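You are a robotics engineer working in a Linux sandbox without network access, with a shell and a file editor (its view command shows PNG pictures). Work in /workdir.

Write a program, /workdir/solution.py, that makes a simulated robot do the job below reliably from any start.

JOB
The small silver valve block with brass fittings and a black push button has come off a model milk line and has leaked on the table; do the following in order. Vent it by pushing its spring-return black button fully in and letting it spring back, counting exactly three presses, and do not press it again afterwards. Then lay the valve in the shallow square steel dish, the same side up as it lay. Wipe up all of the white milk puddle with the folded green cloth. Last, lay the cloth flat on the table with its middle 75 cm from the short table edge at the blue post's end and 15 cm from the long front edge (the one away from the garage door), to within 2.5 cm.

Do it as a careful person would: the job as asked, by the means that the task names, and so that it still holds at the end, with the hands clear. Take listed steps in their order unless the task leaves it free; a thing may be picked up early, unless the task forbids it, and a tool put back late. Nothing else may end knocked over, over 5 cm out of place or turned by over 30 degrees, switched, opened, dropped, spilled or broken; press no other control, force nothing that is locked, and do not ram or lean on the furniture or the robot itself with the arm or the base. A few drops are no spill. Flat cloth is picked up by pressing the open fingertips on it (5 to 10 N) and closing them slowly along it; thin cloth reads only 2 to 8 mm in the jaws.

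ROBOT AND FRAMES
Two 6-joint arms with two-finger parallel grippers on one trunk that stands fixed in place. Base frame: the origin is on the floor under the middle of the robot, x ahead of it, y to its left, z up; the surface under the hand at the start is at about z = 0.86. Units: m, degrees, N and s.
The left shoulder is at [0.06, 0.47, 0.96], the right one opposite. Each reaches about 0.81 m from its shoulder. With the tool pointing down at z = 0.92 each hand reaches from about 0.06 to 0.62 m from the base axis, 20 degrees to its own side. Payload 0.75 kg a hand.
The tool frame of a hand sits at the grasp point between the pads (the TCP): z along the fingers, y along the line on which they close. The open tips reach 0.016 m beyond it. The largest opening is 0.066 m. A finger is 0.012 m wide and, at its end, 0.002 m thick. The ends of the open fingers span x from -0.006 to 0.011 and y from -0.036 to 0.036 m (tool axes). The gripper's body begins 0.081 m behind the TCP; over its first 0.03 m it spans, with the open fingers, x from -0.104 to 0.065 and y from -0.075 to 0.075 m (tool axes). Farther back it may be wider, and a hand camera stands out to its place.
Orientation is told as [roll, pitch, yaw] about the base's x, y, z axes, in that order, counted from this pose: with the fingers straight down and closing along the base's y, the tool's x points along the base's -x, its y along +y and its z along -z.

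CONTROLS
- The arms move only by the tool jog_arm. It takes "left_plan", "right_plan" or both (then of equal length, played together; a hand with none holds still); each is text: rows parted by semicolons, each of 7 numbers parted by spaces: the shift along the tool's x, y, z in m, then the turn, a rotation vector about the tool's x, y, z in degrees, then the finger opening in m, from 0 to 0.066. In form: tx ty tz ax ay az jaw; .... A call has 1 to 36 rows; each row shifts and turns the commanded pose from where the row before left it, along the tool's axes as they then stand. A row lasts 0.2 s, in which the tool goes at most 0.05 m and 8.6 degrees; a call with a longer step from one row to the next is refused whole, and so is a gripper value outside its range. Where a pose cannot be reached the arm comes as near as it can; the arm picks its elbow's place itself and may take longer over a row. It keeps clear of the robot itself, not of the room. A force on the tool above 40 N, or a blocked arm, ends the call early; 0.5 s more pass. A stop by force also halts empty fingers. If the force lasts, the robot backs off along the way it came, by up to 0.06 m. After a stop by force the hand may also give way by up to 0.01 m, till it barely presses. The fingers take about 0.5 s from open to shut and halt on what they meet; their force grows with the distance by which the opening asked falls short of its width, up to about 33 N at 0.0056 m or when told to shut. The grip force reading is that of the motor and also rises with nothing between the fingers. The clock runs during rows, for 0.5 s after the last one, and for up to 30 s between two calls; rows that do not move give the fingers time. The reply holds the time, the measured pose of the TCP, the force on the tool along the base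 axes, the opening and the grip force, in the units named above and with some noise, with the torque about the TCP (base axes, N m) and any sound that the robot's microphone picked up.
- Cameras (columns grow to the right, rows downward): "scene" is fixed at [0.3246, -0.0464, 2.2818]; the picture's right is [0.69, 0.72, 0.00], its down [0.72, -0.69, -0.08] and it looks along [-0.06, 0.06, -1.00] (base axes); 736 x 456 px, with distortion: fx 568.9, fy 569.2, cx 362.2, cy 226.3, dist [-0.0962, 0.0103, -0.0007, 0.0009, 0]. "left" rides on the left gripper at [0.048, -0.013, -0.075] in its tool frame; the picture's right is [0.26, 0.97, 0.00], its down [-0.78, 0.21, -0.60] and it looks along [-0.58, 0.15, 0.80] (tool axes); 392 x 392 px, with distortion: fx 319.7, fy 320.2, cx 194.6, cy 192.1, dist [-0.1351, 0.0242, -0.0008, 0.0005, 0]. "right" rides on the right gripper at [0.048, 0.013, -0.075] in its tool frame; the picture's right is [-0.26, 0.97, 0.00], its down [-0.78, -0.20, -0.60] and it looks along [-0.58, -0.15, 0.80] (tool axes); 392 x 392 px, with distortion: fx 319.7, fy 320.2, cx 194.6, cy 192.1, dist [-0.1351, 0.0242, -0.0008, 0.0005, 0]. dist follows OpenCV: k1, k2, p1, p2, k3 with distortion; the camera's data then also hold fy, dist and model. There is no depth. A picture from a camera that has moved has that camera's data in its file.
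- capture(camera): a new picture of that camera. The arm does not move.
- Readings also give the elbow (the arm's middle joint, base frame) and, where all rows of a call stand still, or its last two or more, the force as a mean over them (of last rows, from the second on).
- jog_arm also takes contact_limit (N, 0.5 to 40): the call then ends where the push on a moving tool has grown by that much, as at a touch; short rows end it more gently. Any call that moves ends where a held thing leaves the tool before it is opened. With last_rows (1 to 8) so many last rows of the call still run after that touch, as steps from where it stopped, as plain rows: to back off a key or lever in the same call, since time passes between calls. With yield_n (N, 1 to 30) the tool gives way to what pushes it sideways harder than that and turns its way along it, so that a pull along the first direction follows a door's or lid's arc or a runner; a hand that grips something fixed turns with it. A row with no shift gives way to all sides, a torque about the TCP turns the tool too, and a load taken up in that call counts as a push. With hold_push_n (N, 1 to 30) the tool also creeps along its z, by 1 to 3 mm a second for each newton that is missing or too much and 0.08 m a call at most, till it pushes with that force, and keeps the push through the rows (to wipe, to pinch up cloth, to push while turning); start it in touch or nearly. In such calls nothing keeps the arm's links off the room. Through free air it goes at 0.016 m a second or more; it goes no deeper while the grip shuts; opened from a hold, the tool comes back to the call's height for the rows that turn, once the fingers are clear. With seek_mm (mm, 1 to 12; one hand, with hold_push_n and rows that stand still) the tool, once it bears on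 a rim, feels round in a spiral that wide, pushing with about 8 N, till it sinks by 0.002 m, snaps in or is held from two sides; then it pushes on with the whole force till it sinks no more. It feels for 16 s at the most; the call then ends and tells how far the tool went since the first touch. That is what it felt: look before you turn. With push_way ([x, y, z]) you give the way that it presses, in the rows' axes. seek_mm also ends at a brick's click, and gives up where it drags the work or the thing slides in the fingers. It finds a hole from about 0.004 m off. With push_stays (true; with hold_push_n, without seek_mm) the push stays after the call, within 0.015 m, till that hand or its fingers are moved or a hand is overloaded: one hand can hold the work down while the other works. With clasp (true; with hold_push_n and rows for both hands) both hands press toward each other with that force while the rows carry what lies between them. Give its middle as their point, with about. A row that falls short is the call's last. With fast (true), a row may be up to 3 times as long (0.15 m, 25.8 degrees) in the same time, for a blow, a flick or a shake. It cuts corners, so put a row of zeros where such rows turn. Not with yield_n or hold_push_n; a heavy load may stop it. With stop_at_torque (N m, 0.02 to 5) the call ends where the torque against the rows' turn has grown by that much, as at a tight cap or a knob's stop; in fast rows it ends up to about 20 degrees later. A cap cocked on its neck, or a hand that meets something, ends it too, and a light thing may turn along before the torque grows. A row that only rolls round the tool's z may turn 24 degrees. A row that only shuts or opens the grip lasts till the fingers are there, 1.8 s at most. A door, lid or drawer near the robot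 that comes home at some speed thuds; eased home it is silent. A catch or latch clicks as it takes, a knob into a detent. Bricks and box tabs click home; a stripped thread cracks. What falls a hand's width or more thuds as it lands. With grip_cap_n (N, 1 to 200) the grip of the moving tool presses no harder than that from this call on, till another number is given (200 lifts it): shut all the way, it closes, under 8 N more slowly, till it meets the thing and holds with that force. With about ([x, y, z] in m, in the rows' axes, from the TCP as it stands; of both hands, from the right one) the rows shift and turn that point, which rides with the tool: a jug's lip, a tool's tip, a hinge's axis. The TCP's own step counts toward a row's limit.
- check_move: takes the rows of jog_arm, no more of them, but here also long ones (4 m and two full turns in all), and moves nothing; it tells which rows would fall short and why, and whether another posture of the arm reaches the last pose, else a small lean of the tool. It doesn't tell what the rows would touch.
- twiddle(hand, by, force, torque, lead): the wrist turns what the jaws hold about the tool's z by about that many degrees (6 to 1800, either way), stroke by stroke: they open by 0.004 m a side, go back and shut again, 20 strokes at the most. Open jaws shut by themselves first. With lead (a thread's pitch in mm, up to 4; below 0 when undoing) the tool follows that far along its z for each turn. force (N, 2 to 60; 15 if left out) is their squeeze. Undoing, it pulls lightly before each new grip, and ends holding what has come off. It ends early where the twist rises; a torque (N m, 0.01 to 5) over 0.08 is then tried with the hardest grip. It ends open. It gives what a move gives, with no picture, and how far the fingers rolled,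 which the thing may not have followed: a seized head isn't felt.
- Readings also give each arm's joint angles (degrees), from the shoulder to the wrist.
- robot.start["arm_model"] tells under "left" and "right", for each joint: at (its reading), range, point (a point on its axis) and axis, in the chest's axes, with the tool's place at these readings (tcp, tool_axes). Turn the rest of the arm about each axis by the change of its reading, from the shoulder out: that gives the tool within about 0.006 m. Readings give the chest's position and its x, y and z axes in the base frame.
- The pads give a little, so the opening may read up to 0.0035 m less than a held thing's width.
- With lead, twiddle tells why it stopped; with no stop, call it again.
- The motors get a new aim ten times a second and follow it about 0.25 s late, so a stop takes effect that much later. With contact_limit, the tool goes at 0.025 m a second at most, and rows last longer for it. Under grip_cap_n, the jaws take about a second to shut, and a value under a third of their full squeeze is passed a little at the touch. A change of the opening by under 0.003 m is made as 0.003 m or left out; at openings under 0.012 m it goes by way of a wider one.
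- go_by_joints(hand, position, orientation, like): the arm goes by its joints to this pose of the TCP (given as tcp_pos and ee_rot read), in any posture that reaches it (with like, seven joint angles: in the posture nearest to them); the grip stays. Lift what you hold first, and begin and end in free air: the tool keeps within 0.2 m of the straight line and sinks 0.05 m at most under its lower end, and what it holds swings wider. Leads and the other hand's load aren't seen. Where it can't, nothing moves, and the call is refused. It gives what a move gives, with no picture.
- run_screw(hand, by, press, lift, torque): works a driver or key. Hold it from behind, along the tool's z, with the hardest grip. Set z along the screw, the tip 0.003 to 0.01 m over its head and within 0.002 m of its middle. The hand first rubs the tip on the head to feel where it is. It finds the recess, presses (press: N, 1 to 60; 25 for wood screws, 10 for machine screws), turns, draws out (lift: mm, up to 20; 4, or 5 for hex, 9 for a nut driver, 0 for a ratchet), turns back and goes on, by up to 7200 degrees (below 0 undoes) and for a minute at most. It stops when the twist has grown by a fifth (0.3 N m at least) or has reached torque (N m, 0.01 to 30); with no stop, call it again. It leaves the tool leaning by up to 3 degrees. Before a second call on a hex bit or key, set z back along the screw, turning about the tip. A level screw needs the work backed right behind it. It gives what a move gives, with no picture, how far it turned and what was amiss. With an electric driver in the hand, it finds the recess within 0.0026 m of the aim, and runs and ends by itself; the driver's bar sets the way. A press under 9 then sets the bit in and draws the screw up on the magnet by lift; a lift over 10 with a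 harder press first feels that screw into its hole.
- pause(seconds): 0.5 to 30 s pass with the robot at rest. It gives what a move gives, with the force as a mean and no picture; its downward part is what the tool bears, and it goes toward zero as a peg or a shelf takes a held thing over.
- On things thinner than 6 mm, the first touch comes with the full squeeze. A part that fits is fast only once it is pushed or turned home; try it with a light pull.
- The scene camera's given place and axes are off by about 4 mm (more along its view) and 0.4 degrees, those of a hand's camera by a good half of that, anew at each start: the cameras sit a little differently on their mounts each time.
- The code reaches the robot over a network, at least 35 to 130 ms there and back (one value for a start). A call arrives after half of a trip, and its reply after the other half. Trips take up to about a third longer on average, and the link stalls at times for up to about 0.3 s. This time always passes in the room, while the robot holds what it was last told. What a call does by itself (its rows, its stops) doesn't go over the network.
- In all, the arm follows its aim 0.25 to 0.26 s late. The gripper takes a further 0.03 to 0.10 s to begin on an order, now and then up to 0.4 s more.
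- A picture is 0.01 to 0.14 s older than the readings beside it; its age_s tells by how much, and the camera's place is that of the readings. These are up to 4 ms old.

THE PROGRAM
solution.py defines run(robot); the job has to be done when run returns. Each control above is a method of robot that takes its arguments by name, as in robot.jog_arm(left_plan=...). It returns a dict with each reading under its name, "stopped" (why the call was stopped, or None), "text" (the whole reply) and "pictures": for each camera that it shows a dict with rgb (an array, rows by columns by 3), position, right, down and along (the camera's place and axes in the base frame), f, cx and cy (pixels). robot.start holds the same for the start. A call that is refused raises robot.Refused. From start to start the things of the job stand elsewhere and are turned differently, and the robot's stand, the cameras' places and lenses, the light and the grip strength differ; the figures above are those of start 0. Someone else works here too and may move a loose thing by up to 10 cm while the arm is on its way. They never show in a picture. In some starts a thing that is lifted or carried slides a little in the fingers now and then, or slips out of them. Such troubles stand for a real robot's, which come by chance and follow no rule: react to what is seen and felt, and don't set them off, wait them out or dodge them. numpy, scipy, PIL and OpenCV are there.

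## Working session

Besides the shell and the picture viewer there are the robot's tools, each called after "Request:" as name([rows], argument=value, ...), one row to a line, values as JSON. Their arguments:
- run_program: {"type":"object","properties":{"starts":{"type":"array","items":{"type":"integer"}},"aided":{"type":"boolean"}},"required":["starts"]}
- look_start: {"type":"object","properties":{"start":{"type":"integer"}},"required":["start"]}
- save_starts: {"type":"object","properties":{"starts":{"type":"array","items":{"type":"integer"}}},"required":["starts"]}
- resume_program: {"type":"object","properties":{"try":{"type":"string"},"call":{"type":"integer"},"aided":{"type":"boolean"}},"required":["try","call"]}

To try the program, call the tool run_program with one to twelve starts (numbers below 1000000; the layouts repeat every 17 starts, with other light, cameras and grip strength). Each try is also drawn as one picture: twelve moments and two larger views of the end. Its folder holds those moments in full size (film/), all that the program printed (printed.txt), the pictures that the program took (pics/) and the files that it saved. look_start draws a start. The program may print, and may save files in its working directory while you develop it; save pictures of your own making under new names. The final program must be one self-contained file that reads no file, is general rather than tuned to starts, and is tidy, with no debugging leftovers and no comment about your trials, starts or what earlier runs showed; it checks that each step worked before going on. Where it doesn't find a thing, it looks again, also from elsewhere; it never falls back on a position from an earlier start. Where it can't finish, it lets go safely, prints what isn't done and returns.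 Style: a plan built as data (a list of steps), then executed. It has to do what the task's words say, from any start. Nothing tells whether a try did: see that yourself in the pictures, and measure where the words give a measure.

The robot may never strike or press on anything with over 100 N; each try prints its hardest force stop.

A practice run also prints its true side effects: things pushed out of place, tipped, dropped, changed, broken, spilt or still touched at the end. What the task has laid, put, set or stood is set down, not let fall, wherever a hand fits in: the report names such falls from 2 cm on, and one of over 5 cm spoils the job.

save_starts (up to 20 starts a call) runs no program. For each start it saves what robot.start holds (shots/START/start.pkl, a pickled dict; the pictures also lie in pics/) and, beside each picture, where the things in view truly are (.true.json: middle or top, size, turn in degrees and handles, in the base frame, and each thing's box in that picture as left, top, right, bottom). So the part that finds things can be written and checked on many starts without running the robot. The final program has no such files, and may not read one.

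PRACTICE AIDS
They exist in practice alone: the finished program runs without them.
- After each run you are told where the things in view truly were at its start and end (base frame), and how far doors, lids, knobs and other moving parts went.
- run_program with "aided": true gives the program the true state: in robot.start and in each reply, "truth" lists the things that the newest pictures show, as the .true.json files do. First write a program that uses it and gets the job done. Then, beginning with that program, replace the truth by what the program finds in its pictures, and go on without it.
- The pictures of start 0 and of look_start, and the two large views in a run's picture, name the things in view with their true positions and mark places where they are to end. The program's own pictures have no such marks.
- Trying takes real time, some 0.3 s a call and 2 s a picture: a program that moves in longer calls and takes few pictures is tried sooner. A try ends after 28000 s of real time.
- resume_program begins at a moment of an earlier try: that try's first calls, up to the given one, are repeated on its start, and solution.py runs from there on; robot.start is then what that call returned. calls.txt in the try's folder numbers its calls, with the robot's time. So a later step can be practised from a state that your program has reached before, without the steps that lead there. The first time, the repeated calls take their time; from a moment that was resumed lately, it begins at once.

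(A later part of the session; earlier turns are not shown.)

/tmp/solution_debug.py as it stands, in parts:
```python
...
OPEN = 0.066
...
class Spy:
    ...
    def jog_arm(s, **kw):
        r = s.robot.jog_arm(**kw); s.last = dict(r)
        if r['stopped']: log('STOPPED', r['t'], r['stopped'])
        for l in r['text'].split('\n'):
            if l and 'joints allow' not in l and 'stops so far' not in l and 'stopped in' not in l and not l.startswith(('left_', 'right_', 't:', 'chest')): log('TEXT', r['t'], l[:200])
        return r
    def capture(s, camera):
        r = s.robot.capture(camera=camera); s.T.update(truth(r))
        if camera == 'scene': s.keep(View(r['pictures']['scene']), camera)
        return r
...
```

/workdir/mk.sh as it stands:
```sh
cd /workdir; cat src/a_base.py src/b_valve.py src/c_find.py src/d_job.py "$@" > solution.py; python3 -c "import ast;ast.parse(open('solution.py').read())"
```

```bash
cd /workdir && for r in 022 023 024 025 026; do echo == $r; ls runs/${r}_start104; cat runs/${r}_start104/printed.txt | cut -c1-900 | head -40; done; cat dev/spy.py
```

```text
== 022
calls.txt
film
film.png
log.txt
pics
printed.txt
solution.py
v000_scene.pkl
v001_left.pkl
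v002_left.pkl
v003_left.pkl
v004_left.pkl
v005_left.pkl
v006_left.pkl
v007_left.pkl
v008_left.pkl
v009_left.pkl
v010_left.pkl
v011_left.pkl
v012_left.pkl
v013_left.pkl
v014_left.pkl
v015_left.pkl
v016_left.pkl
v017_left.pkl
v018_left.pkl
v019_left.pkl
v020_left.pkl
v021_left.pkl
v022_left.pkl
v023_left.pkl
v024_left.pkl
v025_left.pkl
v026_left.pkl
v027_left.pkl
v028_left.pkl
v029_scene.pkl
v030_scene.pkl
v031_left.pkl
v032_left.pkl
v033_left.pkl
v034_left.pkl
v035_left.pkl
v036_left.pkl
v037_left.pkl
v038_left.pkl
v039_left.pkl
v040_scene.pkl
v041_right.pkl
v042_scene.pkl
v043_right.pkl
v044_scene.pkl
v045_right.pkl
v046_scene.pkl
Done: look over the table.
Done: press the button three times.
Done: lay the valve in the dish.
Done: wipe up the milk.
Done: lay the cloth in its place.
t 401.3 clicks 3
== 023
calls.txt
film
film.png
pics
printed.txt
solution.py
45.8 0.0492 32.2 [-3.9, 6.0, 2.8] None ["left joints allow a turn about the tool's z of: [270.0, -80.0]", 'heard: click']
47.0 0.0521 0.0 [-4.3, 5.4, 1.8] None ["left joints allow a turn about the tool's z of: [270.0, -80.0]"]
48.8 0.066 0.0 [-3.9, 5.7, 2.3] None ["left joints allow a turn about the tool's z of: [270.0, -80.0]"]
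== 024
calls.txt
film
film.png
pics
printed.txt
solution.py
72.0 0.0488 32.2 [-4.4, 4.9, 0.8] None ["left joints allow a turn about the tool's z of: [250.0, -90.0]", 'heard: click']
73.2 0.0518 0.0 [-4.3, 5.1, 1.3] None ["left joints allow a turn about the tool's z of: [250.0, -90.0]"]
74.9 0.066 0.2 [-3.9, 3.8, 1.6] None ["left joints allow a turn about the tool's z of: [250.0, -90.0]"]
== 025
calls.txt
film
film.png
printed.txt
solution.py
46.1 0.0492 32.4 [-4.6, 6.0, 1.7] None ["left joints allow a turn about the tool's z of: [270.0, -80.0]", 'heard: click']
== 026
calls.txt
film
film.png
printed.txt
solution.py
72.5 0.0469 25.4 [-4.8, 4.7, 0.7] None ["left joints allow a turn about the tool's z of: [250.0, -90.0]", 'heard: click, click']


import pickle, time
np.set_printoptions(precision=4, suppress=True, linewidth=250)
LOG = open('log.txt', 'w')
def log(*a): print(*a, file=LOG, flush=True)
def truth(r):
    t = r.get('truth') or []
    if isinstance(t, dict): t = t.get('things', t)
    return {x['name']: x for x in t}
def erot(R): return Rotation.from_matrix(R).as_euler('xyz', degrees=True).round(1)
class Spy:
    def __init__(s, robot): s.robot = robot; s.n = 0; s.last = dict(robot.start); s.T = truth(robot.start)
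    def __getattr__(s, k): return getattr(s.robot, k)
    def jog_arm(s, **kw):
        r = s.robot.jog_arm(**kw); s.last = dict(r)
        if r['stopped']: log('STOPPED', r['t'], r['stopped'])
        for l in r['text'].split('\n'):
            if l and 'joints allow' not in l and 'stops so far' not in l and 'stopped in' not in l and not l.startswith(('left_', 'right_', 't:', 'chest')): log('TEXT', r['t'], l[:200])
        return r
    def capture(s, camera):
        r = s.robot.capture(camera=camera); s.T.update(truth(r))
        if camera == 'scene': s.keep(View(r['pictures']['scene']), camera)
        return r
    def keep(s, view, camera, **more):
        d = dict(view.__dict__); d['rgb'] = d['rgb'].astype(np.uint8); d['free'] = d['free'].astype(np.uint8)
        pickle.dump(dict(view=d, T=s.T, t=s.last['t'], **more), open('v%03d_%s.pkl' % (s.n, camera), 'wb')); s.n += 1
def tv():
    v, b = SPY.T.get('push-button air valve'), SPY.T.get('black valve button')
    return (v['centre'], v['yaw'], v['tilt'], b['now']) if v and b else None
def after(owner, name, f):
    g = owner[name] if isinstance(owner, dict) else getattr(owner, name)
    def h(*a, **k):
        r = g(*a, **k)
        try: f(r, *a, *k.values())
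        except Exception as e: log('SPYERR', name, e)
        return r
    if isinstance(owner, dict): owner[name] = h
    else: setattr(owner, name, h)
def before(owner, name):
    g = getattr(owner, name)
    def h(*a, **k):
        log('>>', name, SPY.last['t'], *[np.round(x, 3).tolist() if name == 'slide_cloth' else x for x in a[1:]]); return g(*a, **k)
    setattr(owner, name, h)
after(Arm, 'play', lambda r, s, rows, push=None: log('    mv', s.side[0], s.reply['t'], 'n', len(rows), 'push', push, (s.position * 1000).round(1), erot(s.axes @ DOWN), 'lag', ((s.aim - s.position) * 1000).round(1), 'F', s.force, 'w', s.width, s.reply[s.side + '_gripper_force'], 'q', s.reply[s.side + '_joint angles'][3:], round(s.wrist_angle(s.position, s.axes))))
after(Arm, 'look', lambda r, s: SPY.keep(r, s.side, position=s.position, axes=s.axes, width=s.width))
def sv(r, j, view):
    v, L = j.valve, j.left
    log('  valve', SPY.n - 1, r, (v.middle * 1000).round(), erot(v.axes), 'stroke 0 match %.2f' % v.match, 'pad', (v.axes.T @ (L.position + L.axes[:, 0] * 0.003 - v.origin) * 1000).round(1), erot(v.axes.T @ L.axes @ DOWN), tv(), 'w', L.width)
after(Job, 'sight_valve', sv)
def sd(r, view, g): log('  dishfit', SPY.n - 1, r and (r.origin, erot(r.axes), '%.2f' % r.match), 'spot %.2f' % g.match, g.origin, [SPY.T.get('square weighing dish', {}).get(k) for k in ('centre', 'yaw')])
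after(globals(), 'fit_dish', sd)
after(globals(), 'spot_dish', lambda r, *a: log('  dishspot', SPY.n - 1, r and (r.origin, round(heading(r.axes)), round(r.match, 2))))
after(globals(), 'spot_valve', lambda r, *a: log('  valvespot', SPY.n - 1, r and (r.middle, round(heading(r.axes)), round(r.match, 2))))
after(globals(), 'find_edge', lambda r, *a: log('  edge', SPY.n - 1, '%.3f' % r.length, r.outward, '%.4f' % r.offset))
after(globals(), 'find_cloth', lambda r, *a: log('  cloth', SPY.n - 1, r and (r.middle, JOB.from_edges(r.middle), '%.1f %.2f' % (r.yaw, r.share)), [SPY.T.get('folded cleaning cloth', {}).get(k) for k in ('centre', 'yaw', 'size')]))
after(globals(), 'shows_cloth', lambda r, *a: log('  shows_cloth', SPY.n - 1, r))
after(Job, 'milk_in', lambda r, *a: log('  milk', SPY.n - 1, [(len(p), p.mean(0).round(3).tolist()) for p in r]))
for _n in ('close_in', 'lies_handy', 'pick_up_valve', 'valve_is_in_dish'): after(Job, _n, lambda r, *a, _n=_n: log('<<', _n, r))
for _n in ('press_button', 'pick_up_valve', 'carry_over_dish', 'let_go', 'shift_valve', 'slide_cloth'): before(Job, _n)
def _init(r, j, robot):
    global JOB; JOB = j; j.seen = []
after(Job, '__init__', _init)
_pb = Job.press_button
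def tpose():
    v = SPY.T.get('push-button air valve')
    if not v: return JOB.valve
    ax = spin(v['yaw'] - 90); return Valve(np.array(v['centre']) + [0, 0, 0.002] - ax @ [0.0265, 0.0048, 0], ax)
GR = []
after(Arm, 'grip', lambda r, s, *a: GR.append((s.width, s.reply[s.side + '_gripper_force'])))
def pb(j, *k):
    a = j.seen[-1]; p = tpose(); GR.clear(); r = _pb(j, *k); q = tpose()
    log('PRESS', r, 'looks', len(j.seen), 'pad', a[0], a[1], 'w', GR[0], 'drift', ((q.middle - p.middle) @ p.axes * 1000)[:2].round(), round(wrap(heading(q.axes) - heading(p.axes))), 'pic', SPY.n - 2); j.seen = []; return r
Job.press_button = pb
after(Job, 'sight_valve', lambda r, j, view: getattr(j, 'seen', []).append(((j.valve.axes.T @ (j.left.position + j.left.axes[:, 0] * 0.003 - j.valve.origin) * 1000).round(1), erot(j.valve.axes.T @ j.left.axes @ DOWN), tv() and tv()[2:], 0, j.left.width, j.left.reply['left_gripper_force'])))
def verdict():
    try:
        T = SPY.T; s = T['table front strip']; s = s.get('top') or s['centre']; d = T['square weighing dish']
        P = (tpose().point(VALVE_POINTS) - d['centre']) @ spin(d['yaw'])
        return 'cloth', ((np.array(T['folded cleaning cloth']['centre'][:2]) - s[:2] - [0.015, 0.04]) * 1000).round().tolist(), 'valve', round(1000 * np.abs(P[:, :2]).max()), T['push-button air valve']['centre'][2], T['push-button air valve']['tilt']
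    except Exception as e: return e
_run = run
def run(robot):
    global SPY
    SPY = Spy(robot)
    try: _run(SPY)
    except Exception:
        import traceback; log(traceback.format_exc()); print('CRASH')
    log('END', SPY.last['t'], 'clicks', JOB.left.clicks, JOB.right.clicks, verdict()); print('t', SPY.last['t'], 'clicks', JOB.left.clicks)
```

```bash
cd /workdir && grep -n "PRESS\|TEXT" runs/022_start104/log.txt | cut -c1-250; cat > dev/x_probe.py <<'EOF'


def run(robot):
    def jog(ws, **k):
        r = robot.jog_arm(left_plan="; ".join("0 0 0 0 0 0 %.6f" % w for w in ws), **k)
        c = robot.capture(camera='left')
        t = c.get('truth') or []
        if isinstance(t, dict): t = t.get('things', t)
        b = [x for x in t if x['name'] == 'black valve button']
        print(k, ws[-1], r['t'], r['left_gripper_width'], r['left_gripper_force'], r['stopped'], [l for l in r['text'].split('\n') if 'heard' in l], b)
        return r['left_gripper_width']
    w = robot.start['left_gripper_width']
    jog(list(np.linspace(min(w, OPEN), 0.042, 9)[1:]) + [0.042] * 2)
    for cap in (20, 14, 10, 7, 5, 3, 2, 1):
        jog([0.042] * 4, grip_cap_n=cap)
        jog([0.042] * 4, grip_cap_n=200)
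EOF
sh mk.sh dev/x_probe.py
```

```text
39:TEXT 48.6 heard: click
45:PRESS 1 looks 6 pad [40.2 22.1  8.1] [   0.3    0.2 -108.9] w (0.0475, 30.9) drift [-10.   3.] -17 pic 5
68:TEXT 74.7 heard: click
73:PRESS 1 looks 6 pad [40.9 21.8  7.5] [   0.3    0.1 -108.8] w (0.0488, 32.7) drift [-5.  1.] -15 pic 11
146:TEXT 154.8 heard: click
151:PRESS 1 looks 11 pad [40.1 21.3  5.8] [  -0.3    0.  -108.8] w (0.0502, 32.9) drift [-5.  0.] -12 pic 22
```

Request:
resume_program(try="020_start104", call=29, aided=true)

```text
start 104: the program ran to its end; ended at 70 s after 34 calls; force stops 0; side effects: air valve is still touched; air valve button is still touched; folded cloth was laid on the spill, not wiped over it; picture: runs/027_start104/film.png
truly, at the start (base frame, m): black valve button middle [0.356, 0.156, 0.876], slid to -0.0 (shut 0.0, open 0.004); push-button air valve middle [0.386, 0.138, 0.874], turned -114.0 degrees; weigh dish top [0.349, 0.378, 0.864], turned 97.0 degrees; folded cleaning cloth middle [0.272, -0.272, 0.87], turned -49.0 degrees; table front strip top [0.325, -0.17, 0.86], turned -90.0 degrees; square weighing dish middle [0.349, 0.378, 0.866], turned 97.0 degrees; steel spur gear middle [0.525, -0.305, 0.874], turned -90.0 degrees; bearing inner ring middle [0.621, 0.263, 0.892], turned to 0.0 degrees (shut 0.0, open 360.0); black pillow block bearing middle [0.623, 0.263, 0.893], turned -90.0 degrees; set-screw shaft collar middle [0.5, -0.38, 0.867], turned -90.0 degrees; scrubbing brush middle [0.615, -0.315, 0.877], turned -8.0 degrees; dark v-belt sheave middle [0.604, 0.402, 0.872], turned -90.0 degrees; stainless tank lid middle [0.75, -0.032, 0.891], turned -90.0 degrees; polished stepped shaft middle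 [0.672, 0.377, 0.873], turned -90.0 degrees; push-type grease gun middle [0.622, -0.405, 0.879], turned 2.0 degrees
truly, at the end (base frame, m): black valve button middle [0.364, 0.158, 0.876], slid to 0.004 (shut 0.0, open 0.004); push-button air valve middle [0.387, 0.137, 0.874], turned -124.0 degrees; weigh dish top [0.349, 0.378, 0.864], turned 97.0 degrees; folded cleaning cloth middle [0.272, -0.272, 0.87], turned -49.0 degrees; table front strip top [0.325, -0.17, 0.86], turned -90.0 degrees; square weighing dish middle [0.349, 0.378, 0.866], turned 97.0 degrees; bearing inner ring middle [0.621, 0.263, 0.892], turned to 0.0 degrees (shut 0.0, open 360.0); black pillow block bearing middle [0.623, 0.263, 0.893], turned -90.0 degrees; dark v-belt sheave middle [0.604, 0.402, 0.872], turned -90.0 degrees; polished stepped shaft middle [0.672, 0.377, 0.873], turned -90.0 degrees; brass terminal plate middle [0.769, 0.08, 0.894], turned -90.0 degrees; corroded stub shaft middle [0.765, 0.189, 0.874], turned -90.0 degrees; stainless tank lid middle [0.75, -0.032, 0.891], turned -90.0 degrees; long puller jaw middle [0.728, 0.385, 0.868], turned to -0.0 degrees (shut -4.0, open 45.0); short puller jaw middle [0.749, 0.353, 0.868], turned to -0.0 degrees (shut -4.0, open 45.0); flanged bronze bush middle [0.812, 0.066, 0.896], turned -82.0 degrees
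truly, parts that move: black valve button slides from 0 (shut) to 4 (open) mm: -0 at the start, -0 to 4 on the way, 4 at the end; bearing inner ring turns from 0 (shut) to 360 (open) degrees: 0 at the start, 0 to 0 on the way, 0 at the end; long puller jaw turns from -4 (shut) to 45 (open) degrees: -0 at the start, -0 to -0 on the way, -0 at the end; short puller jaw turns from -4 (shut) to 45 (open) degrees: -0 at the start, -0 to -0 on the way, -0 at the end
is': [0.87, -0.49, 0.0], 'now': 0.004, 'shut_open': [0.0, 0.004]}]
{'grip_cap_n': 7} 0.042 56.1 0.0508 9.4 None [] [{'name': 'black valve button', 'centre': [0.36, 0.157, 0.876], 'handles': [[0.355, 0.16, 0.876]], 'moves': 'slides', 'axis': [0.87, -0.5, 0.0], 'now': 0.0025, 'shut_open': [0.0, 0.004]}]
{'grip_cap_n': 200} 0.042 57.7 0.0485 32.5 None [] [{'name': 'black valve button', 'centre': [0.362, 0.157, 0.876], 'handles': [[0.356, 0.16, 0.876]], 'moves': 'slides', 'axis': [0.86, -0.51, 0.0], 'now': 0.004, 'shut_open': [0.0, 0.004]}]
{'grip_cap_n': 5} 0.042 59.2 0.0512 7.6 None [] [{'name': 'black valve button', 'centre': [0.361, 0.158, 0.876], 'handles': [[0.356, 0.161, 0.876]], 'moves': 'slides', 'axis': [0.86, -0.52, 0.0], 'now': 0.0019, 'shut_open': [0.0, 0.004]}]
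{'grip_cap_n': 200} 0.042 60.7 0.0482 32.1 None [] [{'name': 'black valve button', 'centre': [0.363, 0.157, 0.876], 'handles': [[0.357, 0.161, 0.876]], 'moves': 'slides', 'axis': [0.85, -0.52, 0.0], 'now': 0.004, 'shut_open': [0.0, 0.004]}]
{'grip_cap_n': 3} 0.042 62.2 0.0521 5.1 None [] [{'name': 'black valve button', 'centre': [0.362, 0.158, 0.876], 'handles': [[0.356, 0.162, 0.876]], 'moves': 'slides', 'axis': [0.84, -0.54, 0.0], 'now': 0.0004, 'shut_open': [0.0, 0.004]}]
{'grip_cap_n': 200} 0.042 63.7 0.0472 32.1 None ['heard: click'] [{'name': 'black valve button', 'centre': [0.364, 0.158, 0.876], 'handles': [[0.359, 0.162, 0.876]], 'moves': 'slides', 'axis': [0.84, -0.54, 0.0], 'now': 0.004, 'shut_open': [0.0, 0.004]}]
{'grip_cap_n': 2} 0.042 65.2 0.0518 3.8 None [] [{'name': 'black valve button', 'centre': [0.362, 0.159, 0.876], 'handles': [[0.357, 0.163, 0.876]], 'moves': 'slides', 'axis': [0.83, -0.56, 0.0], 'now': -0.0, 'shut_open': [0.0, 0.004]}]
{'grip_cap_n': 200} 0.042 66.7 0.0472 28.8 None ['heard: click'] [{'name': 'black valve button', 'centre': [0.364, 0.158, 0.876], 'handles': [[0.359, 0.162, 0.876]], 'moves': 'slides', 'axis': [0.83, -0.55, 0.0], 'now': 0.004, 'shut_open': [0.0, 0.004]}]
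{'grip_cap_n': 1} 0.042 68.1 0.0515 3.1 None [] [{'name': 'black valve button', 'centre': [0.363, 0.16, 0.876], 'handles': [[0.358, 0.163, 0.876]], 'moves': 'slides', 'axis': [0.83, -0.56, 0.0], 'now': -0.0, 'shut_open': [0.0, 0.004]}]
{'grip_cap_n': 200} 0.042 69.6 0.0472 26.2 None ['heard: click'] [{'name': 'black valve button', 'centre': [0.364, 0.158, 0.876], 'handles': [[0.359, 0.162, 0.876]], 'moves': 'slides', 'axis': [0.83, -0.56, 0.0], 'now': 0.004, 'shut_open': [0.0, 0.004]}]
```

```bash
cd /workdir && sed -i 's/for cap in (20, 14, 10, 7, 5, 3, 2, 1)/for cap in (4.7, 4.4, 4.1, 3.8, 3.5, 3.2)/; s/if .heard. in l\], b)/if "heard" in l], b and b[0]["now"])/' dev/x_probe.py && cat dev/x_probe.py | tail -8 && sh mk.sh dev/x_probe.py
```

```text
        b = [x for x in t if x['name'] == 'black valve button']
        print(k, ws[-1], r['t'], r['left_gripper_width'], r['left_gripper_force'], r['stopped'], [l for l in r['text'].split('\n') if "heard" in l], b and b[0]["now"])
        return r['left_gripper_width']
    w = robot.start['left_gripper_width']
    jog(list(np.linspace(min(w, OPEN), 0.042, 9)[1:]) + [0.042] * 2)
    for cap in (4.7, 4.4, 4.1, 3.8, 3.5, 3.2):
        jog([0.042] * 4, grip_cap_n=cap)
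        jog([0.042] * 4, grip_cap_n=200)
```

Request:
resume_program(try="020_start104", call=29, aided=true)

```text
start 104: the program ran to its end; ended at 64 s after 26 calls; force stops 0; side effects: air valve is still touched; air valve button is still touched; folded cloth was laid on the spill, not wiped over it; picture: runs/028_start104/film.png
truly, at the start (base frame, m): black valve button middle [0.356, 0.156, 0.876], slid to -0.0 (shut 0.0, open 0.004); push-button air valve middle [0.386, 0.138, 0.874], turned -114.0 degrees; weigh dish top [0.349, 0.378, 0.864], turned 97.0 degrees; folded cleaning cloth middle [0.272, -0.272, 0.87], turned -49.0 degrees; table front strip top [0.325, -0.17, 0.86], turned -90.0 degrees; square weighing dish middle [0.349, 0.378, 0.866], turned 97.0 degrees; steel spur gear middle [0.525, -0.305, 0.874], turned -90.0 degrees; bearing inner ring middle [0.621, 0.263, 0.892], turned to 0.0 degrees (shut 0.0, open 360.0); black pillow block bearing middle [0.623, 0.263, 0.893], turned -90.0 degrees; set-screw shaft collar middle [0.5, -0.38, 0.867], turned -90.0 degrees; scrubbing brush middle [0.615, -0.315, 0.877], turned -8.0 degrees; dark v-belt sheave middle [0.604, 0.402, 0.872], turned -90.0 degrees; stainless tank lid middle [0.75, -0.032, 0.891], turned -90.0 degrees; polished stepped shaft middle [0.672, 0.377, 0.873], turned -90.0 degrees; push-type grease gun middle [0.622, -0.405, 0.879], turned 2.0 degrees
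truly, at the end (base frame, m): black valve button middle [0.365, 0.158, 0.876], slid to 0.004 (shut 0.0, open 0.004); push-button air valve middle [0.388, 0.137, 0.874], turned -124.0 degrees; weigh dish top [0.349, 0.378, 0.864], turned 97.0 degrees; folded cleaning cloth middle [0.272, -0.272, 0.87], turned -49.0 degrees; table front strip top [0.325, -0.17, 0.86], turned -90.0 degrees; square weighing dish middle [0.349, 0.378, 0.866], turned 97.0 degrees; bearing inner ring middle [0.621, 0.263, 0.892], turned to 0.0 degrees (shut 0.0, open 360.0); black pillow block bearing middle [0.623, 0.263, 0.893], turned -90.0 degrees; dark v-belt sheave middle [0.604, 0.402, 0.872], turned -90.0 degrees; polished stepped shaft middle [0.672, 0.377, 0.873], turned -90.0 degrees; brass terminal plate middle [0.769, 0.08, 0.894], turned -90.0 degrees; corroded stub shaft middle [0.765, 0.189, 0.874], turned -90.0 degrees; stainless tank lid middle [0.75, -0.032, 0.891], turned -90.0 degrees; long puller jaw middle [0.728, 0.385, 0.868], turned to -0.0 degrees (shut -4.0, open 45.0); short puller jaw middle [0.749, 0.353, 0.868], turned to -0.0 degrees (shut -4.0, open 45.0); flanged bronze bush middle [0.812, 0.066, 0.896], turned -82.0 degrees
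truly, parts that move: black valve button slides from 0 (shut) to 4 (open) mm: -0 at the start, -0 to 4 on the way, 4 at the end; bearing inner ring turns from 0 (shut) to 360 (open) degrees: 0 at the start, 0 to 0 on the way, 0 at the end; long puller jaw turns from -4 (shut) to 45 (open) degrees: -0 at the start, -0 to -0 on the way, -0 at the end; short puller jaw turns from -4 (shut) to 45 (open) degrees: -0 at the start, -0 to -0 on the way, -0 at the end
{} 0.042 45.8 0.0492 31.9 None ['heard: click'] 0.004
{'grip_cap_n': 4.7} 0.042 47.3 0.0521 7.4 None [] 0.0014
{'grip_cap_n': 200} 0.042 48.8 0.0485 32.6 None [] 0.004
{'grip_cap_n': 4.4} 0.042 50.2 0.0521 6.0 None [] 0.0008
{'grip_cap_n': 200} 0.042 51.8 0.0479 32.4 None ['heard: click'] 0.004
{'grip_cap_n': 4.1} 0.042 53.2 0.0515 6.2 None [] 0.0008
{'grip_cap_n': 200} 0.042 54.7 0.0475 25.6 None ['heard: click'] 0.004
{'grip_cap_n': 3.8} 0.042 56.2 0.0508 5.4 None [] 0.0008
{'grip_cap_n': 200} 0.042 57.7 0.0472 26.1 None ['heard: click'] 0.004
{'grip_cap_n': 3.5} 0.042 59.2 0.0508 5.5 None [] 0.0007
{'grip_cap_n': 200} 0.042 60.7 0.0472 26.3 None ['heard: click'] 0.004
{'grip_cap_n': 3.2} 0.042 62.2 0.0512 5.4 None [] 0.0002
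{'grip_cap_n': 200} 0.042 63.7 0.0469 26.2 None ['heard: click'] 0.004
```

```bash
cd /workdir && sh mk.sh && ls runs/020_start104/pics | head -40 && python3 - <<'EOF'
import glob, cv2, numpy as np
fs = sorted(glob.glob('/workdir/runs/020_start104/pics/*left*.png') + glob.glob('/workdir/runs/020_start104/pics/*left*.jpg'))
print(len(fs), fs[:14])
EOF
cat src/b_valve.py | head -80
```

```text
000_left.json
000_left.png
000_right.json
000_right.png
000_scene.json
000_scene.png
010_scene.json
010_scene.png
016_left.json
016_left.png
020_left.json
020_left.png
022_left.json
022_left.png
027_left.json
027_left.png
033_left.json
033_left.png
036_left.json
036_left.png
041_left.json
041_left.png
047_left.json
047_left.png
053_left.json
053_left.png
055_left.json
055_left.png
060_left.json
060_left.png
064_left.json
064_left.png
069_left.json
069_left.png
076_left.json
076_left.png
080_left.json
080_left.png
083_left.json
083_left.png
22 ['/workdir/runs/020_start104/pics/000_left.png', '/workdir/runs/020_start104/pics/016_left.png', '/workdir/runs/020_start104/pics/020_left.png', '/workdir/runs/020_start104/pics/022_left.png', '/workdir/runs/020_start104/pics/027_left.png', '/workdir/runs/020_start104/pics/033_left.png', '/workdir/runs/020_start104/pics/036_left.png', '/workdir/runs/020_start104/pics/041_left.png', '/workdir/runs/020_start104/pics/047_left.png', '/workdir/runs/020_start104/pics/053_left.png', '/workdir/runs/020_start104/pics/055_left.png', '/workdir/runs/020_start104/pics/060_left.png', '/workdir/runs/020_start104/pics/064_left.png', '/workdir/runs/020_start104/pics/069_left.png']
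# ---------------------------------------------------------------- seeing the valve
# The valve's frame: x along the button's axis from the block's back to the button,
# y toward the single fitting, z up. Its shape is given in millimetres.

AXIS_HEIGHT = 0.016
FITTINGS = [(8.6, -10.2, -39.3), (28.4, -10.2, -39.3), (21.0, 19.5, 49.7)]  # x, root y, tip y
FITTING_Z = -3.0
SCREWS = [(19.9, -5.5), (6.7, 15.1), (31.7, 15.1)]
BRASS, BLOCK, BARE, GLOSSY = (1, 0), (0.38, 0), (0, 0), (0, 1)  # how warm a part looks, and how unsure that is


def lathe(axis, middle, profile):
    """Points on a body of revolution, from (place along the axis, radius) pairs."""
    angles = np.linspace(0, 2 * np.pi, 16, endpoint=False)
    rings = [np.insert(radius * np.c_[np.cos(angles), np.sin(angles)], axis, along, 1)
             for along, radius in profile]
    return np.vstack(rings) + middle


def valve_parts():
    """Convex parts, each as (points, the x and y range that orders its drawing, look)."""
    cell = (0, 37, -10, 19)
    parts = [(np.array([[x, y, z] for x in (0, 36.5) for y in (-10.2, 19.5) for z in (-15, 6)]), cell, BLOCK)]
    parts += [(lathe(2, [x, y, 0], [(6, 3.5), (7.2, 3.2)]), cell, BARE) for x, y in SCREWS]
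    for x, root, tip in FITTINGS:
        way = np.sign(tip)
        for profile in ([(root, 6.8), (root + 6 * way, 6.8)],
                        [(root + 6 * way, 3.8), (root + 10 * way, 3.8)],
                        [(root + 10 * way, 5.6), (tip - 4 * way, 5.2), (tip, 3.6)]):
            parts.append((lathe(1, [x, 0, FITTING_Z], profile), (0, 37, *sorted((root, tip))), BRASS))
    nuts, stem = [(38, 11.5), (48, 11.5), (52, 7)], [(52, 5.5), (58, 5.5)]
    head = [(56.6, 13.5), (58.1, 14.5), (62.6, 14.5), (64.1, 13.5), (66.9, 7), (67.6, 1)]
    return parts + [(lathe(0, 0, profile), (37, 68, -15, 15), GLOSSY) for profile in (nuts, stem, head)]


VALVE_PARTS = valve_parts()
VALVE_POINTS = np.vstack([part[0] for part in VALVE_PARTS])
VALVE_MIDDLE = np.array([22.0, -1.0, 0.0])


class Valve:
    """Where the valve lies, and how well that suits the picture."""

    def __init__(self, origin, axes, match=0.0):
        self.origin, self.axes, self.match = origin, axes, match

    def point(self, millimetres):
        return self.origin + np.asarray(millimetres) @ self.axes.T / 1000

    @property
    def middle(self):
        return self.point(VALVE_MIDDLE)

    def changed(self, by):
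        """Shifted (mm) and turned about its middle (degrees) by six numbers."""
        axes = self.axes @ turn(by[3:])
        return Valve(self.middle + (by[:3] - axes @ VALVE_MIDDLE) / 1000, axes)

    def drawn(self, view, corner, size, fine=3):
        image = np.zeros((size[1] * fine, size[0] * fine, 2), np.uint8)
        x, y, _ = self.axes.T @ (view.eye - self.origin) * 1000

        def distance(part):
            x0, x1, y0, y1 = part[1]
            return max(x0 - x, x - x1, 0), max(y0 - y, y - y1, 0)

        for points, _, look in sorted(VALVE_PARTS, key=distance, reverse=True):
            pixels = (view.project(self.point(points)) - corner + 0.5) * fine - 0.5
            outline = cv2.convexHull(np.round(np.clip(pixels, -9999, 9999) * 16).astype(np.int32))
            cv2.fillConvexPoly(image, outline, (255 * look[0], 255 * look[1]), cv2.LINE_8, 4)
        return cv2.resize(image, tuple(size), interpolation=cv2.INTER_AREA).astype(np.float32) / 255


def warmth_and_darkness(view):
    colour = view.balanced()
    warm = np.clip(np.log(colour[..., 0] / colour[..., 2]) / 0.6, 0, 1)
    dark = np.clip((0.58 - colour.max(2)) / 0.22, 0, 1) * (warm < 0.8)
    return np.dstack([warm * (1 - dark), dark]).astype(np.float32)
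```

```bash
cd /workdir && python3 - <<'EOF'
import glob, cv2, numpy as np
ims=[cv2.imread('/workdir/runs/020_start104/pics/%03d_left.png'%k) for k in (27,33,36,53,55,60)]
cv2.imwrite('/tmp/a.png', np.vstack([np.hstack(ims[:3]), np.hstack(ims[3:])]))
EOF
grep -h "^PRESS" runs/0*/log.txt | wc -l; grep -h "^PRESS" runs/01[2-9]*/log.txt | cut -c1-130 | awk '{print}' | sed 's/  */ /g' | head -130
```

```text
103
PRESS 1 looks 7 pad [40.7 21.4 10.5] [ 0.7 -0.1 -109. ] in (0, 0.004) stroke 3.9 w 0.0497 32.0 turn -104.5 -101.1 pic 7
PRESS 1 looks 7 pad [40.3 21.6 7.7] [ 0. 0.1 -109.2] in (0, 0.004) stroke 1.6 w 0.0489 32.1 turn -103.4 -99.9 pic 14
PRESS 1 looks 5 pad [40.7 21.7 7.8] [ 0.8 -0.1 -108.9] in (0, 0.004) stroke 1.6 w 0.0494 32.8 turn -104.4 -100.3 pic 19
PRESS 1 looks 8 pad [39.6 22.4 7.8] [ -0.4 -0.3 -108.9] in (0, 0.004) stroke 1.8 w 0.0495 29.2 turn -104.4 -100.0 pic 8
PRESS 1 looks 7 pad [39.5 22.8 6.2] [ -0.1 -0.4 -108.8] in (0, 0.004) stroke 1.9 w 0.0492 32.3 turn -104.4 -100.8 pic 15
PRESS 1 looks 7 pad [40. 22.5 6.8] [ -0. 0.1 -108.7] in (0, 0.004) stroke 1.8 w 0.0492 28.8 turn -104.6 -100.5 pic 22
PRESS 1 looks 6 pad [41.5 23. 7.2] [ 0.9 -0.5 -109.1] in (0, 0.004) stroke 5.4 w 0.0477 28.2 turn -100.4 -98.0 pic 6
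PRESS 1 looks 7 pad [41. 21. 7.3] [ -0.4 -0.3 -109.2] in (0, 0.004) stroke 5.3 w 0.0488 32.1 turn -102.6 -99.3 pic 13
PRESS 1 looks 7 pad [40.3 22.2 7.1] [ 0.2 0.2 -108.1] in (0, 0.004) stroke 3.6 w 0.0495 32.4 turn -104.4 -106.1 pic 20
PRESS 1 looks 7 pad [41.1 21.8 7.4] [ -0.5 0. -109. ] in (0, 0.004) stroke 4.7 w 0.0496 33.0 turn -104.7 -100.4 pic 7
PRESS 1 looks 7 pad [40.8 23.2 8. ] [ -0.2 0.4 -109. ] in (0, 0.004) stroke 2.0 w 0.0482 33.2 turn -102.4 -98.1 pic 14
PRESS 1 looks 6 pad [39.7 22.3 7.4] [ -2.2 -1.2 -108.6] in (0, 0.004) stroke 1.8 w 0.0499 31.1 turn -105.3 -100.4 pic 7
PRESS 1 looks 5 pad [39.7 21.5 7. ] [ -1.5 -1.6 -108.3] in (0, 0.004) stroke 1.2 w 0.0493 33.1 turn -103.9 -99.8 pic 12
PRESS 1 looks 6 pad [40.5 23. 8.5] [ -1.5 -0.4 -108.8] in (2, 0.004) stroke 3.8 w 0.0493 31.8 turn -103.9 -98.4 pic 18
PRESS 1 looks 6 pad [40.6 22.7 6.5] [ -0. 0.4 -108.9] in (1, 0.004) stroke 5.9 w 0.0496 32.3 turn -104.8 -100.3 pic 6
PRESS 1 looks 6 pad [39.2 22. 7.1] [ 1. 0.9 -109. ] in (2, 0.004) stroke 0.4 w 0.0496 32.1 turn -104.9 -100.5 pic 12
PRESS 1 looks 6 pad [39.4 22.8 7.2] [ -0. 0.6 -109. ] in (0, 0.004) stroke 1.1 w 0.0495 32.6 turn -104.8 -101.2 pic 18
PRESS how fast Grasp(spot=(40.5, 22.3, 8.0), opening=0.066, width=0.049, yaws=(-109,))
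PRESS 1 looks 8 pad [39.8 23. 6.6] [ 0.2 0.6 -108.7] w (0.05, 33.1) drift [-7. 1.] -7 pic 7
PRESS how slow Grasp(spot=(40.5, 22.3, 8.0), opening=0.066, width=0.049, yaws=(-109,))
PRESS 1 looks 6 pad [40.5 22.1 6.2] [ 0.2 0.1 -108.8] w (0.0502, 31.3) drift [-5. -1.] -11 pic 13
PRESS how steps Grasp(spot=(40.5, 22.3, 8.0), opening=0.066, width=0.049, yaws=(-109,))
PRESS 1 looks 11 pad [41.4 22.9 7.4] [ 0.2 0.3 -109. ] w (0.0491, 33.0) drift [-3. 1.] -13 pic 24
PRESS how fast Grasp(spot=(40.5, 24.3, 8), opening=0.066, width=0.049, yaws=(-109,))
PRESS 1 looks 6 pad [40. 24.9 7. ] [ 0.2 0.1 -109.1] w (0.0486, 32.6) drift [-6. 4.] -10 pic 30
PRESS how fast Grasp(spot=(40.5, 22.3, 11), opening=0.066, width=0.049, yaws=(-109,))
PRESS 1 looks 6 pad [40.9 21.9 10.9] [ -0.9 0.2 -109.3] w (0.0502, 32.5) drift [-7. 2.] -8 pic 36
PRESS how slow Grasp(spot=(40.5, 22.3, 8.0), opening=0.066, width=0.049, yaws=(71,))
PRESS 1 looks 7 pad [39.6 23.7 5.9] [ 2.3 -2. 72. ] w (0.05, 32.9) drift [-4. 0.] -13 pic 43
PRESS how fast Grasp(spot=(40.5, 22.3, 8.0), opening=0.066, width=0.049, yaws=(71,))
PRESS 1 looks 7 pad [40.7 22. 7.9] [ 0.2 0.1 71. ] w (0.0503, 32.2) drift [-7. 3.] -8 pic 50
PRESS 1 looks 10 pad [40.1 22. 8.7] [ 1. 0.2 -109.1] w (0.0492, 32.3) drift [-5. 0.] -13 pic 9
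PRESS 1 looks 4 pad [41.2 22. 7.3] [ -0.4 -0.6 -108.9] w (0.0492, 32.1) drift [-5. -0.] -12 pic 13
PRESS 1 looks 4 pad [41.4 21.7 7.3] [ 0.9 -0.4 -108.8] w (0.0492, 32.2) drift [-4. -1.] -13 pic 17
PRESS 1 looks 6 pad [40.8 23.4 9. ] [ -0.1 0.2 -109.1] w (0.0486, 31.9) drift [-3. 0.] -15 pic 5
PRESS 1 looks 7 pad [40.5 22.4 8.4] [ -0.1 0.2 -109.1] w (0.0485, 31.5) drift [-6. 3.] -14 pic 12
PRESS 1 looks 12 pad [40.8 23.2 7.5] [ 0.4 -0.1 -108.9] w (0.0476, 30.9) drift [-7. 3.] -18 pic 24
PRESS 1 looks 4 pad [40.1 22.9 9.9] [ -0.4 -0.2 -108.9] w (0.05, 23.9) drift [-7. 2.] -12 pic 3
PRESS 1 looks 4 pad [40. 22. 6.4] [ -0.8 -0.4 -109.1] w (0.0504, 23.4) drift [-7. 0.] -12 pic 7
PRESS 1 looks 5 pad [39.9 22.6 6.5] [ 0.3 -0.6 -108.7] w (0.05, 24.0) drift [-5. 0.] -9 pic 12
PRESS 1 looks 6 pad [41.3 21.4 9. ] [ 0.3 0.1 -109.1] w (0.049, 31.6) drift [-4. -1.] -13 pic 5
PRESS 1 looks 6 pad [40.7 22.2 6.2] [ -0.5 -0.3 -108.6] w (0.0493, 32.1) drift [-5. 0.] -11 pic 11
PRESS 1 looks 6 pad [40.8 21.6 5.6] [ -0.7 -0.2 -109.1] w (0.0501, 33.0) drift [-5. -0.] -12 pic 17
PRESS 1 looks 5 pad [39.9 22.1 6.4] [ -0.2 -0.7 -108.9] w (0.0508, 32.4) drift [-8. -2.] -9 pic 4
PRESS 1 looks 4 pad [39.8 22.5 6.7] [ -0.4 -0.6 -108.9] w (0.05, 32.8) drift [-6. -0.] -15 pic 8
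PRESS 1 looks 5 pad [39.8 22.4 6.9] [ -0.4 -0.5 -108.7] w (0.0496, 32.7) drift [-5. -1.] -17 pic 13
PRESS 1 looks 7 pad [41.1 21.7 6.2] [ 0.3 -0.4 -108.9] w (0.0489, 28.4) drift [-6. 1.] -13 pic 6
PRESS 1 looks 7 pad [41.1 21.7 7.1] [ -0. -0.5 -108.9] w (0.049, 28.7) drift [-5. 1.] -14 pic 13
PRESS 1 looks 6 pad [40.6 21.4 7.6] [ -0.1 -0. -108.7] w (0.0492, 28.6) drift [-5. 1.] -13 pic 19
PRESS 1 looks 5 pad [39.8 22.2 8. ] [ 0.2 0.3 -109.1] w (0.0491, 29.0) drift [-5. 2.] -12 pic 5
PRESS 1 looks 5 pad [39.6 23.1 8.4] [ 1. 0.2 -108.8] w (0.0482, 29.6) drift [-7. 2.] -14 pic 10
PRESS 1 looks 5 pad [40.4 22.7 8. ] [ 0.2 0.1 71.2] w (0.0496, 29.1) drift [-5. 3.] -12 pic 15
PRESS 1 looks 6 pad [40.9 21.6 8.7] [ 0. 0.1 -109. ] w (0.0507, 27.3) drift [-4. 1.] -12 pic 5
PRESS 1 looks 6 pad [41.4 22.4 7.7] [-0.1 -0.2 71.4] w (0.0498, 27.9) drift [-5. 2.] -11 pic 11
PRESS 1 looks 6 pad [40.3 23. 7.9] [-1.4 -0. 70.9] w (0.0498, 27.9) drift [-6. 2.] -12 pic 17
PRESS 1 looks 5 pad [40.4 21.7 6.1] [ 0. -1.3 -108.5] w (0.0494, 26.8) drift [-5. 2.] -10 pic 4
PRESS 1 looks 5 pad [41.2 21.6 9.5] [ 0.2 0.4 -109.2] w (0.0499, 23.5) drift [-5. 0.] -12 pic 9
PRESS 1 looks 4 pad [40.2 21.5 6.3] [ -0.1 -0.8 -108.9] w (0.0499, 25.5) drift [-5. 1.] -10 pic 13
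PRESS 1 looks 6 pad [40.1 23.3 8.1] [ 0.2 0. -109.1] w (0.0491, 20.0) drift [-5. 2.] -12 pic 5
PRESS 1 looks 6 pad [40.5 22.9 8.1] [ 0.4 0.1 -109.2] w (0.0491, 21.5) drift [-5. 1.] -12 pic 11
PRESS 1 looks 5 pad [41.2 22.4 6. ] [ -0.1 -0.1 -109.3] w (0.0499, 22.7) drift [-4. 0.] -10 pic 16
PRESS 1 looks 6 pad [40.3 22.4 7.1] [ 0.6 0.1 -109.3] w (0.0496, 32.1) drift [-5. 0.] -11 pic 5
PRESS 1 looks 5 pad [41.7 22.9 10.2] [ -0.9 0.5 -108.9] w (0.0493, 32.3) drift [-4. 1.] -11 pic 10
PRESS 1 looks 6 pad [41.1 22.7 8.1] [ -0.3 0.1 -109.2] w (0.049, 31.9) drift [-4. 2.] -14 pic 16
PRESS 1 looks 4 pad [40.7 22.4 6.8] [ -0.5 -0.2 -108.9] w (0.0495, 18.8) drift [-5. 1.] -11 pic 9
PRESS 1 looks 11 pad [41. 22.3 7.1] [ 0.1 -0.3 -109.1] w (0.0495, 20.9) drift [-6. -1.] -11 pic 20
PRESS 1 looks 4 pad [40. 22.7 7.6] [ 0.3 0.4 -109. ] w (0.0493, 20.4) drift [-5. 0.] -11 pic 24
PRESS 1 looks 6 pad [40.6 23.3 7.8] [ 0. -0. -109.] w (0.0491, 32.6) drift [-5. 1.] -13 pic 5
PRESS 1 looks 6 pad [40.5 21.3 7.8] [ -0.1 0.4 -109.3] w (0.0502, 30.2) drift [-4. -1.] -14 pic 11
PRESS 1 looks 6 pad [39.7 23.3 8.2] [ 0.3 0.3 -109.1] w (0.0491, 32.2) drift [-6. 1.] -12 pic 17
PRESS 1 looks 6 pad [41.2 22.4 6.5] [ -0.2 -1.5 -108.8] w (0.0493, 32.6) drift [-4. -1.] -11 pic 5
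PRESS 1 looks 5 pad [40.6 22.9 6.4] [ 1.6 -1.9 -108.4] w (0.0489, 32.7) drift [-5. 0.] -11 pic 10
PRESS 1 looks 6 pad [40. 22.3 7.3] [ 0. 0.3 -109.1] w (0.0489, 32.0) drift [-5. 0.] -13 pic 16
PRESS 1 looks 5 pad [40.7 21.6 7.7] [ 0.4 0.2 -108.9] w (0.0512, 30.2) drift [-5. -1.] -10 pic 4
PRESS 1 looks 4 pad [40.2 23. 8.2] [ 1. -0.1 -108.9] w (0.0488, 30.6) drift [-7. 1.] -13 pic 8
PRESS 1 looks 6 pad [41.3 22.8 8.7] [-1.5 -0.9 71. ] w (0.0492, 26.1) drift [-4. 2.] -12 pic 14
PRESS 1 looks 6 pad [40. 21.6 6.5] [ -0.4 -0.2 -109. ] w (0.051, 19.8) drift [-4. -0.] -10 pic 5
PRESS 1 looks 6 pad [40.3 23.5 5.9] [ -0.4 -0.1 -108.8] w (0.0495, 19.6) drift [-5. 2.] -14 pic 11
PRESS 1 looks 6 pad [41.7 22.6 8.4] [ -0.7 0.1 -109.4] w (0.0497, 18.2) drift [-3. 1.] -11 pic 17
PRESS 1 looks 5 pad [39.8 22.2 6.6] [ -1.5 -0.6 -109. ] w (0.0498, 29.6) drift [-6. 2.] -13 pic 4
PRESS 1 looks 4 pad [39.3 22.1 6.3] [ -2.5 -0.7 -108.7] w (0.05, 29.8) drift [-6. 2.] -11 pic 8
PRESS 1 looks 6 pad [39.3 21.7 8.6] [ -0.2 -0.3 -108.9] w (0.05, 29.0) drift [-5. 1.] -11 pic 14
PRESS 1 looks 7 pad [40.3 22.8 7.2] [ 0.2 -0.2 -108.8] w (0.0492, 32.2) drift [-5. 1.] -11 pic 6
PRESS 1 looks 5 pad [39.9 21.5 7.5] [ 0.1 -0.4 -109.2] w (0.0496, 33.0) drift [-6. -0.] -11 pic 11
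PRESS 1 looks 4 pad [41.3 22.1 5.7] [ 0.1 -0.2 -108.9] w (0.0496, 31.9) drift [-4. -1.] -12 pic 15
PRESS 1 looks 4 pad [41.2 22.5 9. ] [ 0.4 0.4 -108.8] w (0.05, 30.4) drift [-4. -3.] -10 pic 3
PRESS 1 looks 4 pad [40.3 22.9 6.8] [ -0.1 0. -108.9] w (0.0474, 29.9) drift [-9. 2.] -15 pic 7
PRESS 1 looks 4 pad [39.5 21.9 7.2] [ 0.2 -0.2 -109. ] w (0.0496, 30.0) drift [-8. -0.] -11 pic 11
PRESS 1 looks 6 pad [39.8 22.1 6.4] [ -0.1 -0.2 -109. ] w (0.0505, 23.0) drift [-5. 1.] -9 pic 6
PRESS 1 looks 4 pad [39.6 21.6 6.1] [ 0.1 -0.8 -109. ] w (0.051, 21.6) drift [-5. -2.] -9 pic 10
PRESS 1 looks 10 pad [40.7 21.9 7.9] [ 0.4 -0.5 -108.5] w (0.0504, 23.3) drift [-5. -0.] -9 pic 20
PRESS 1 looks 6 pad [41.1 22.2 7.2] [ -0.2 -0.4 -109. ] w (0.0498, 28.5) drift [-3. -4.] -21 pic 5
PRESS 1 looks 6 pad [40.9 22.1 7.4] [ -0.5 0.1 -108.8] w (0.0497, 28.8) drift [-5. -0.] -13 pic 11
PRESS 1 looks 6 pad [40.2 21.9 7. ] [ 0. -0.2 -108.9] w (0.0498, 26.1) drift [-6. 2.] -11 pic 17
PRESS 1 looks 6 pad [40.2 21.8 6.6] [ -0.6 -0.4 -109.1] w (0.0506, 20.1) drift [-5. 0.] -11 pic 5
PRESS 1 looks 6 pad [41.8 22.1 7.5] [ -0.2 0.6 -109.2] w (0.0499, 16.5) drift [-5. 0.] -12 pic 11
PRESS 1 looks 6 pad [40.4 22.8 6.2] [ -0.8 0.2 -109.2] w (0.0499, 18.4) drift [-5. 1.] -11 pic 17
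PRESS 1 looks 9 pad [41.2 22.1 8. ] [ 0.2 0. -109.2] w (0.0502, 27.2) drift [-5. 1.] -12 pic 9
PRESS 1 looks 6 pad [41.1 22.7 8.2] [ 0.4 0.1 -109.1] w (0.0502, 27.3) drift [-4. 2.] -11 pic 15
PRESS 1 looks 6 pad [41.5 22.9 7.7] [ -0.2 -0.5 -108.8] w (0.0486, 27.6) drift [-4. 2.] -12 pic 21
```

View /tmp/a.png

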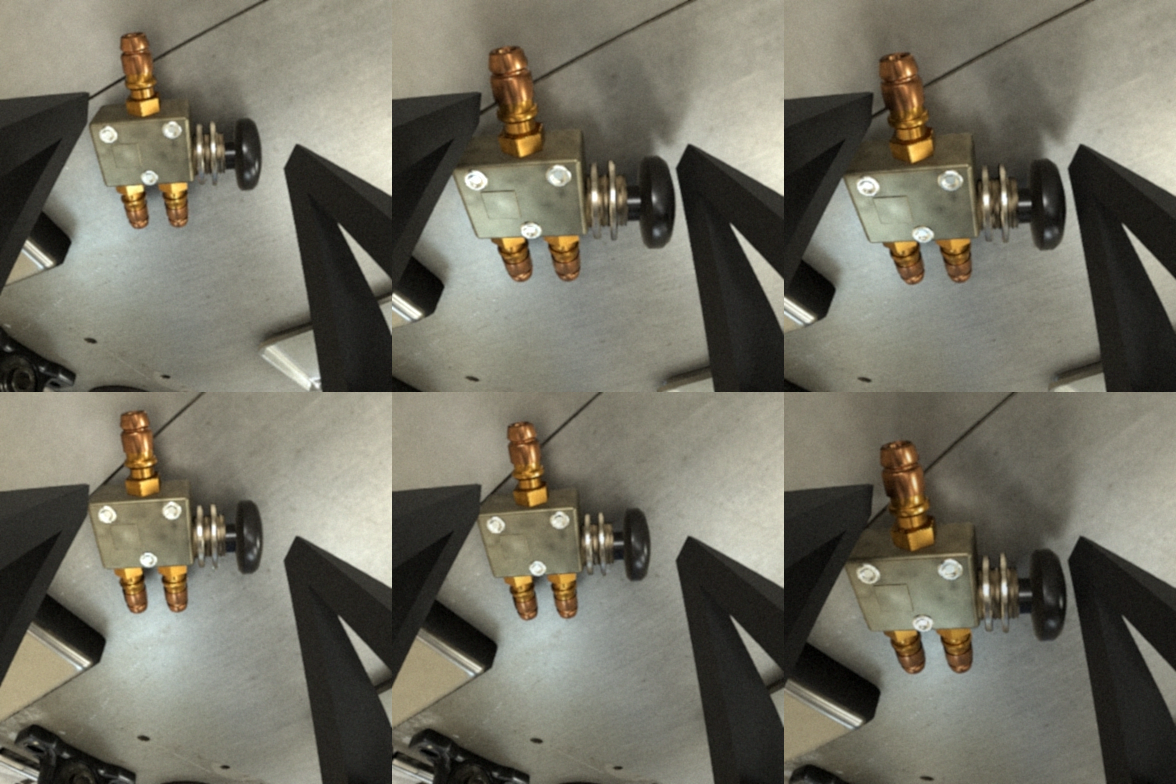

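```bash
cd /workdir && sh mk.sh && md5sum solution.py
```

```text
1064f92892a6df0aacd056be8b40aac6  solution.py
```

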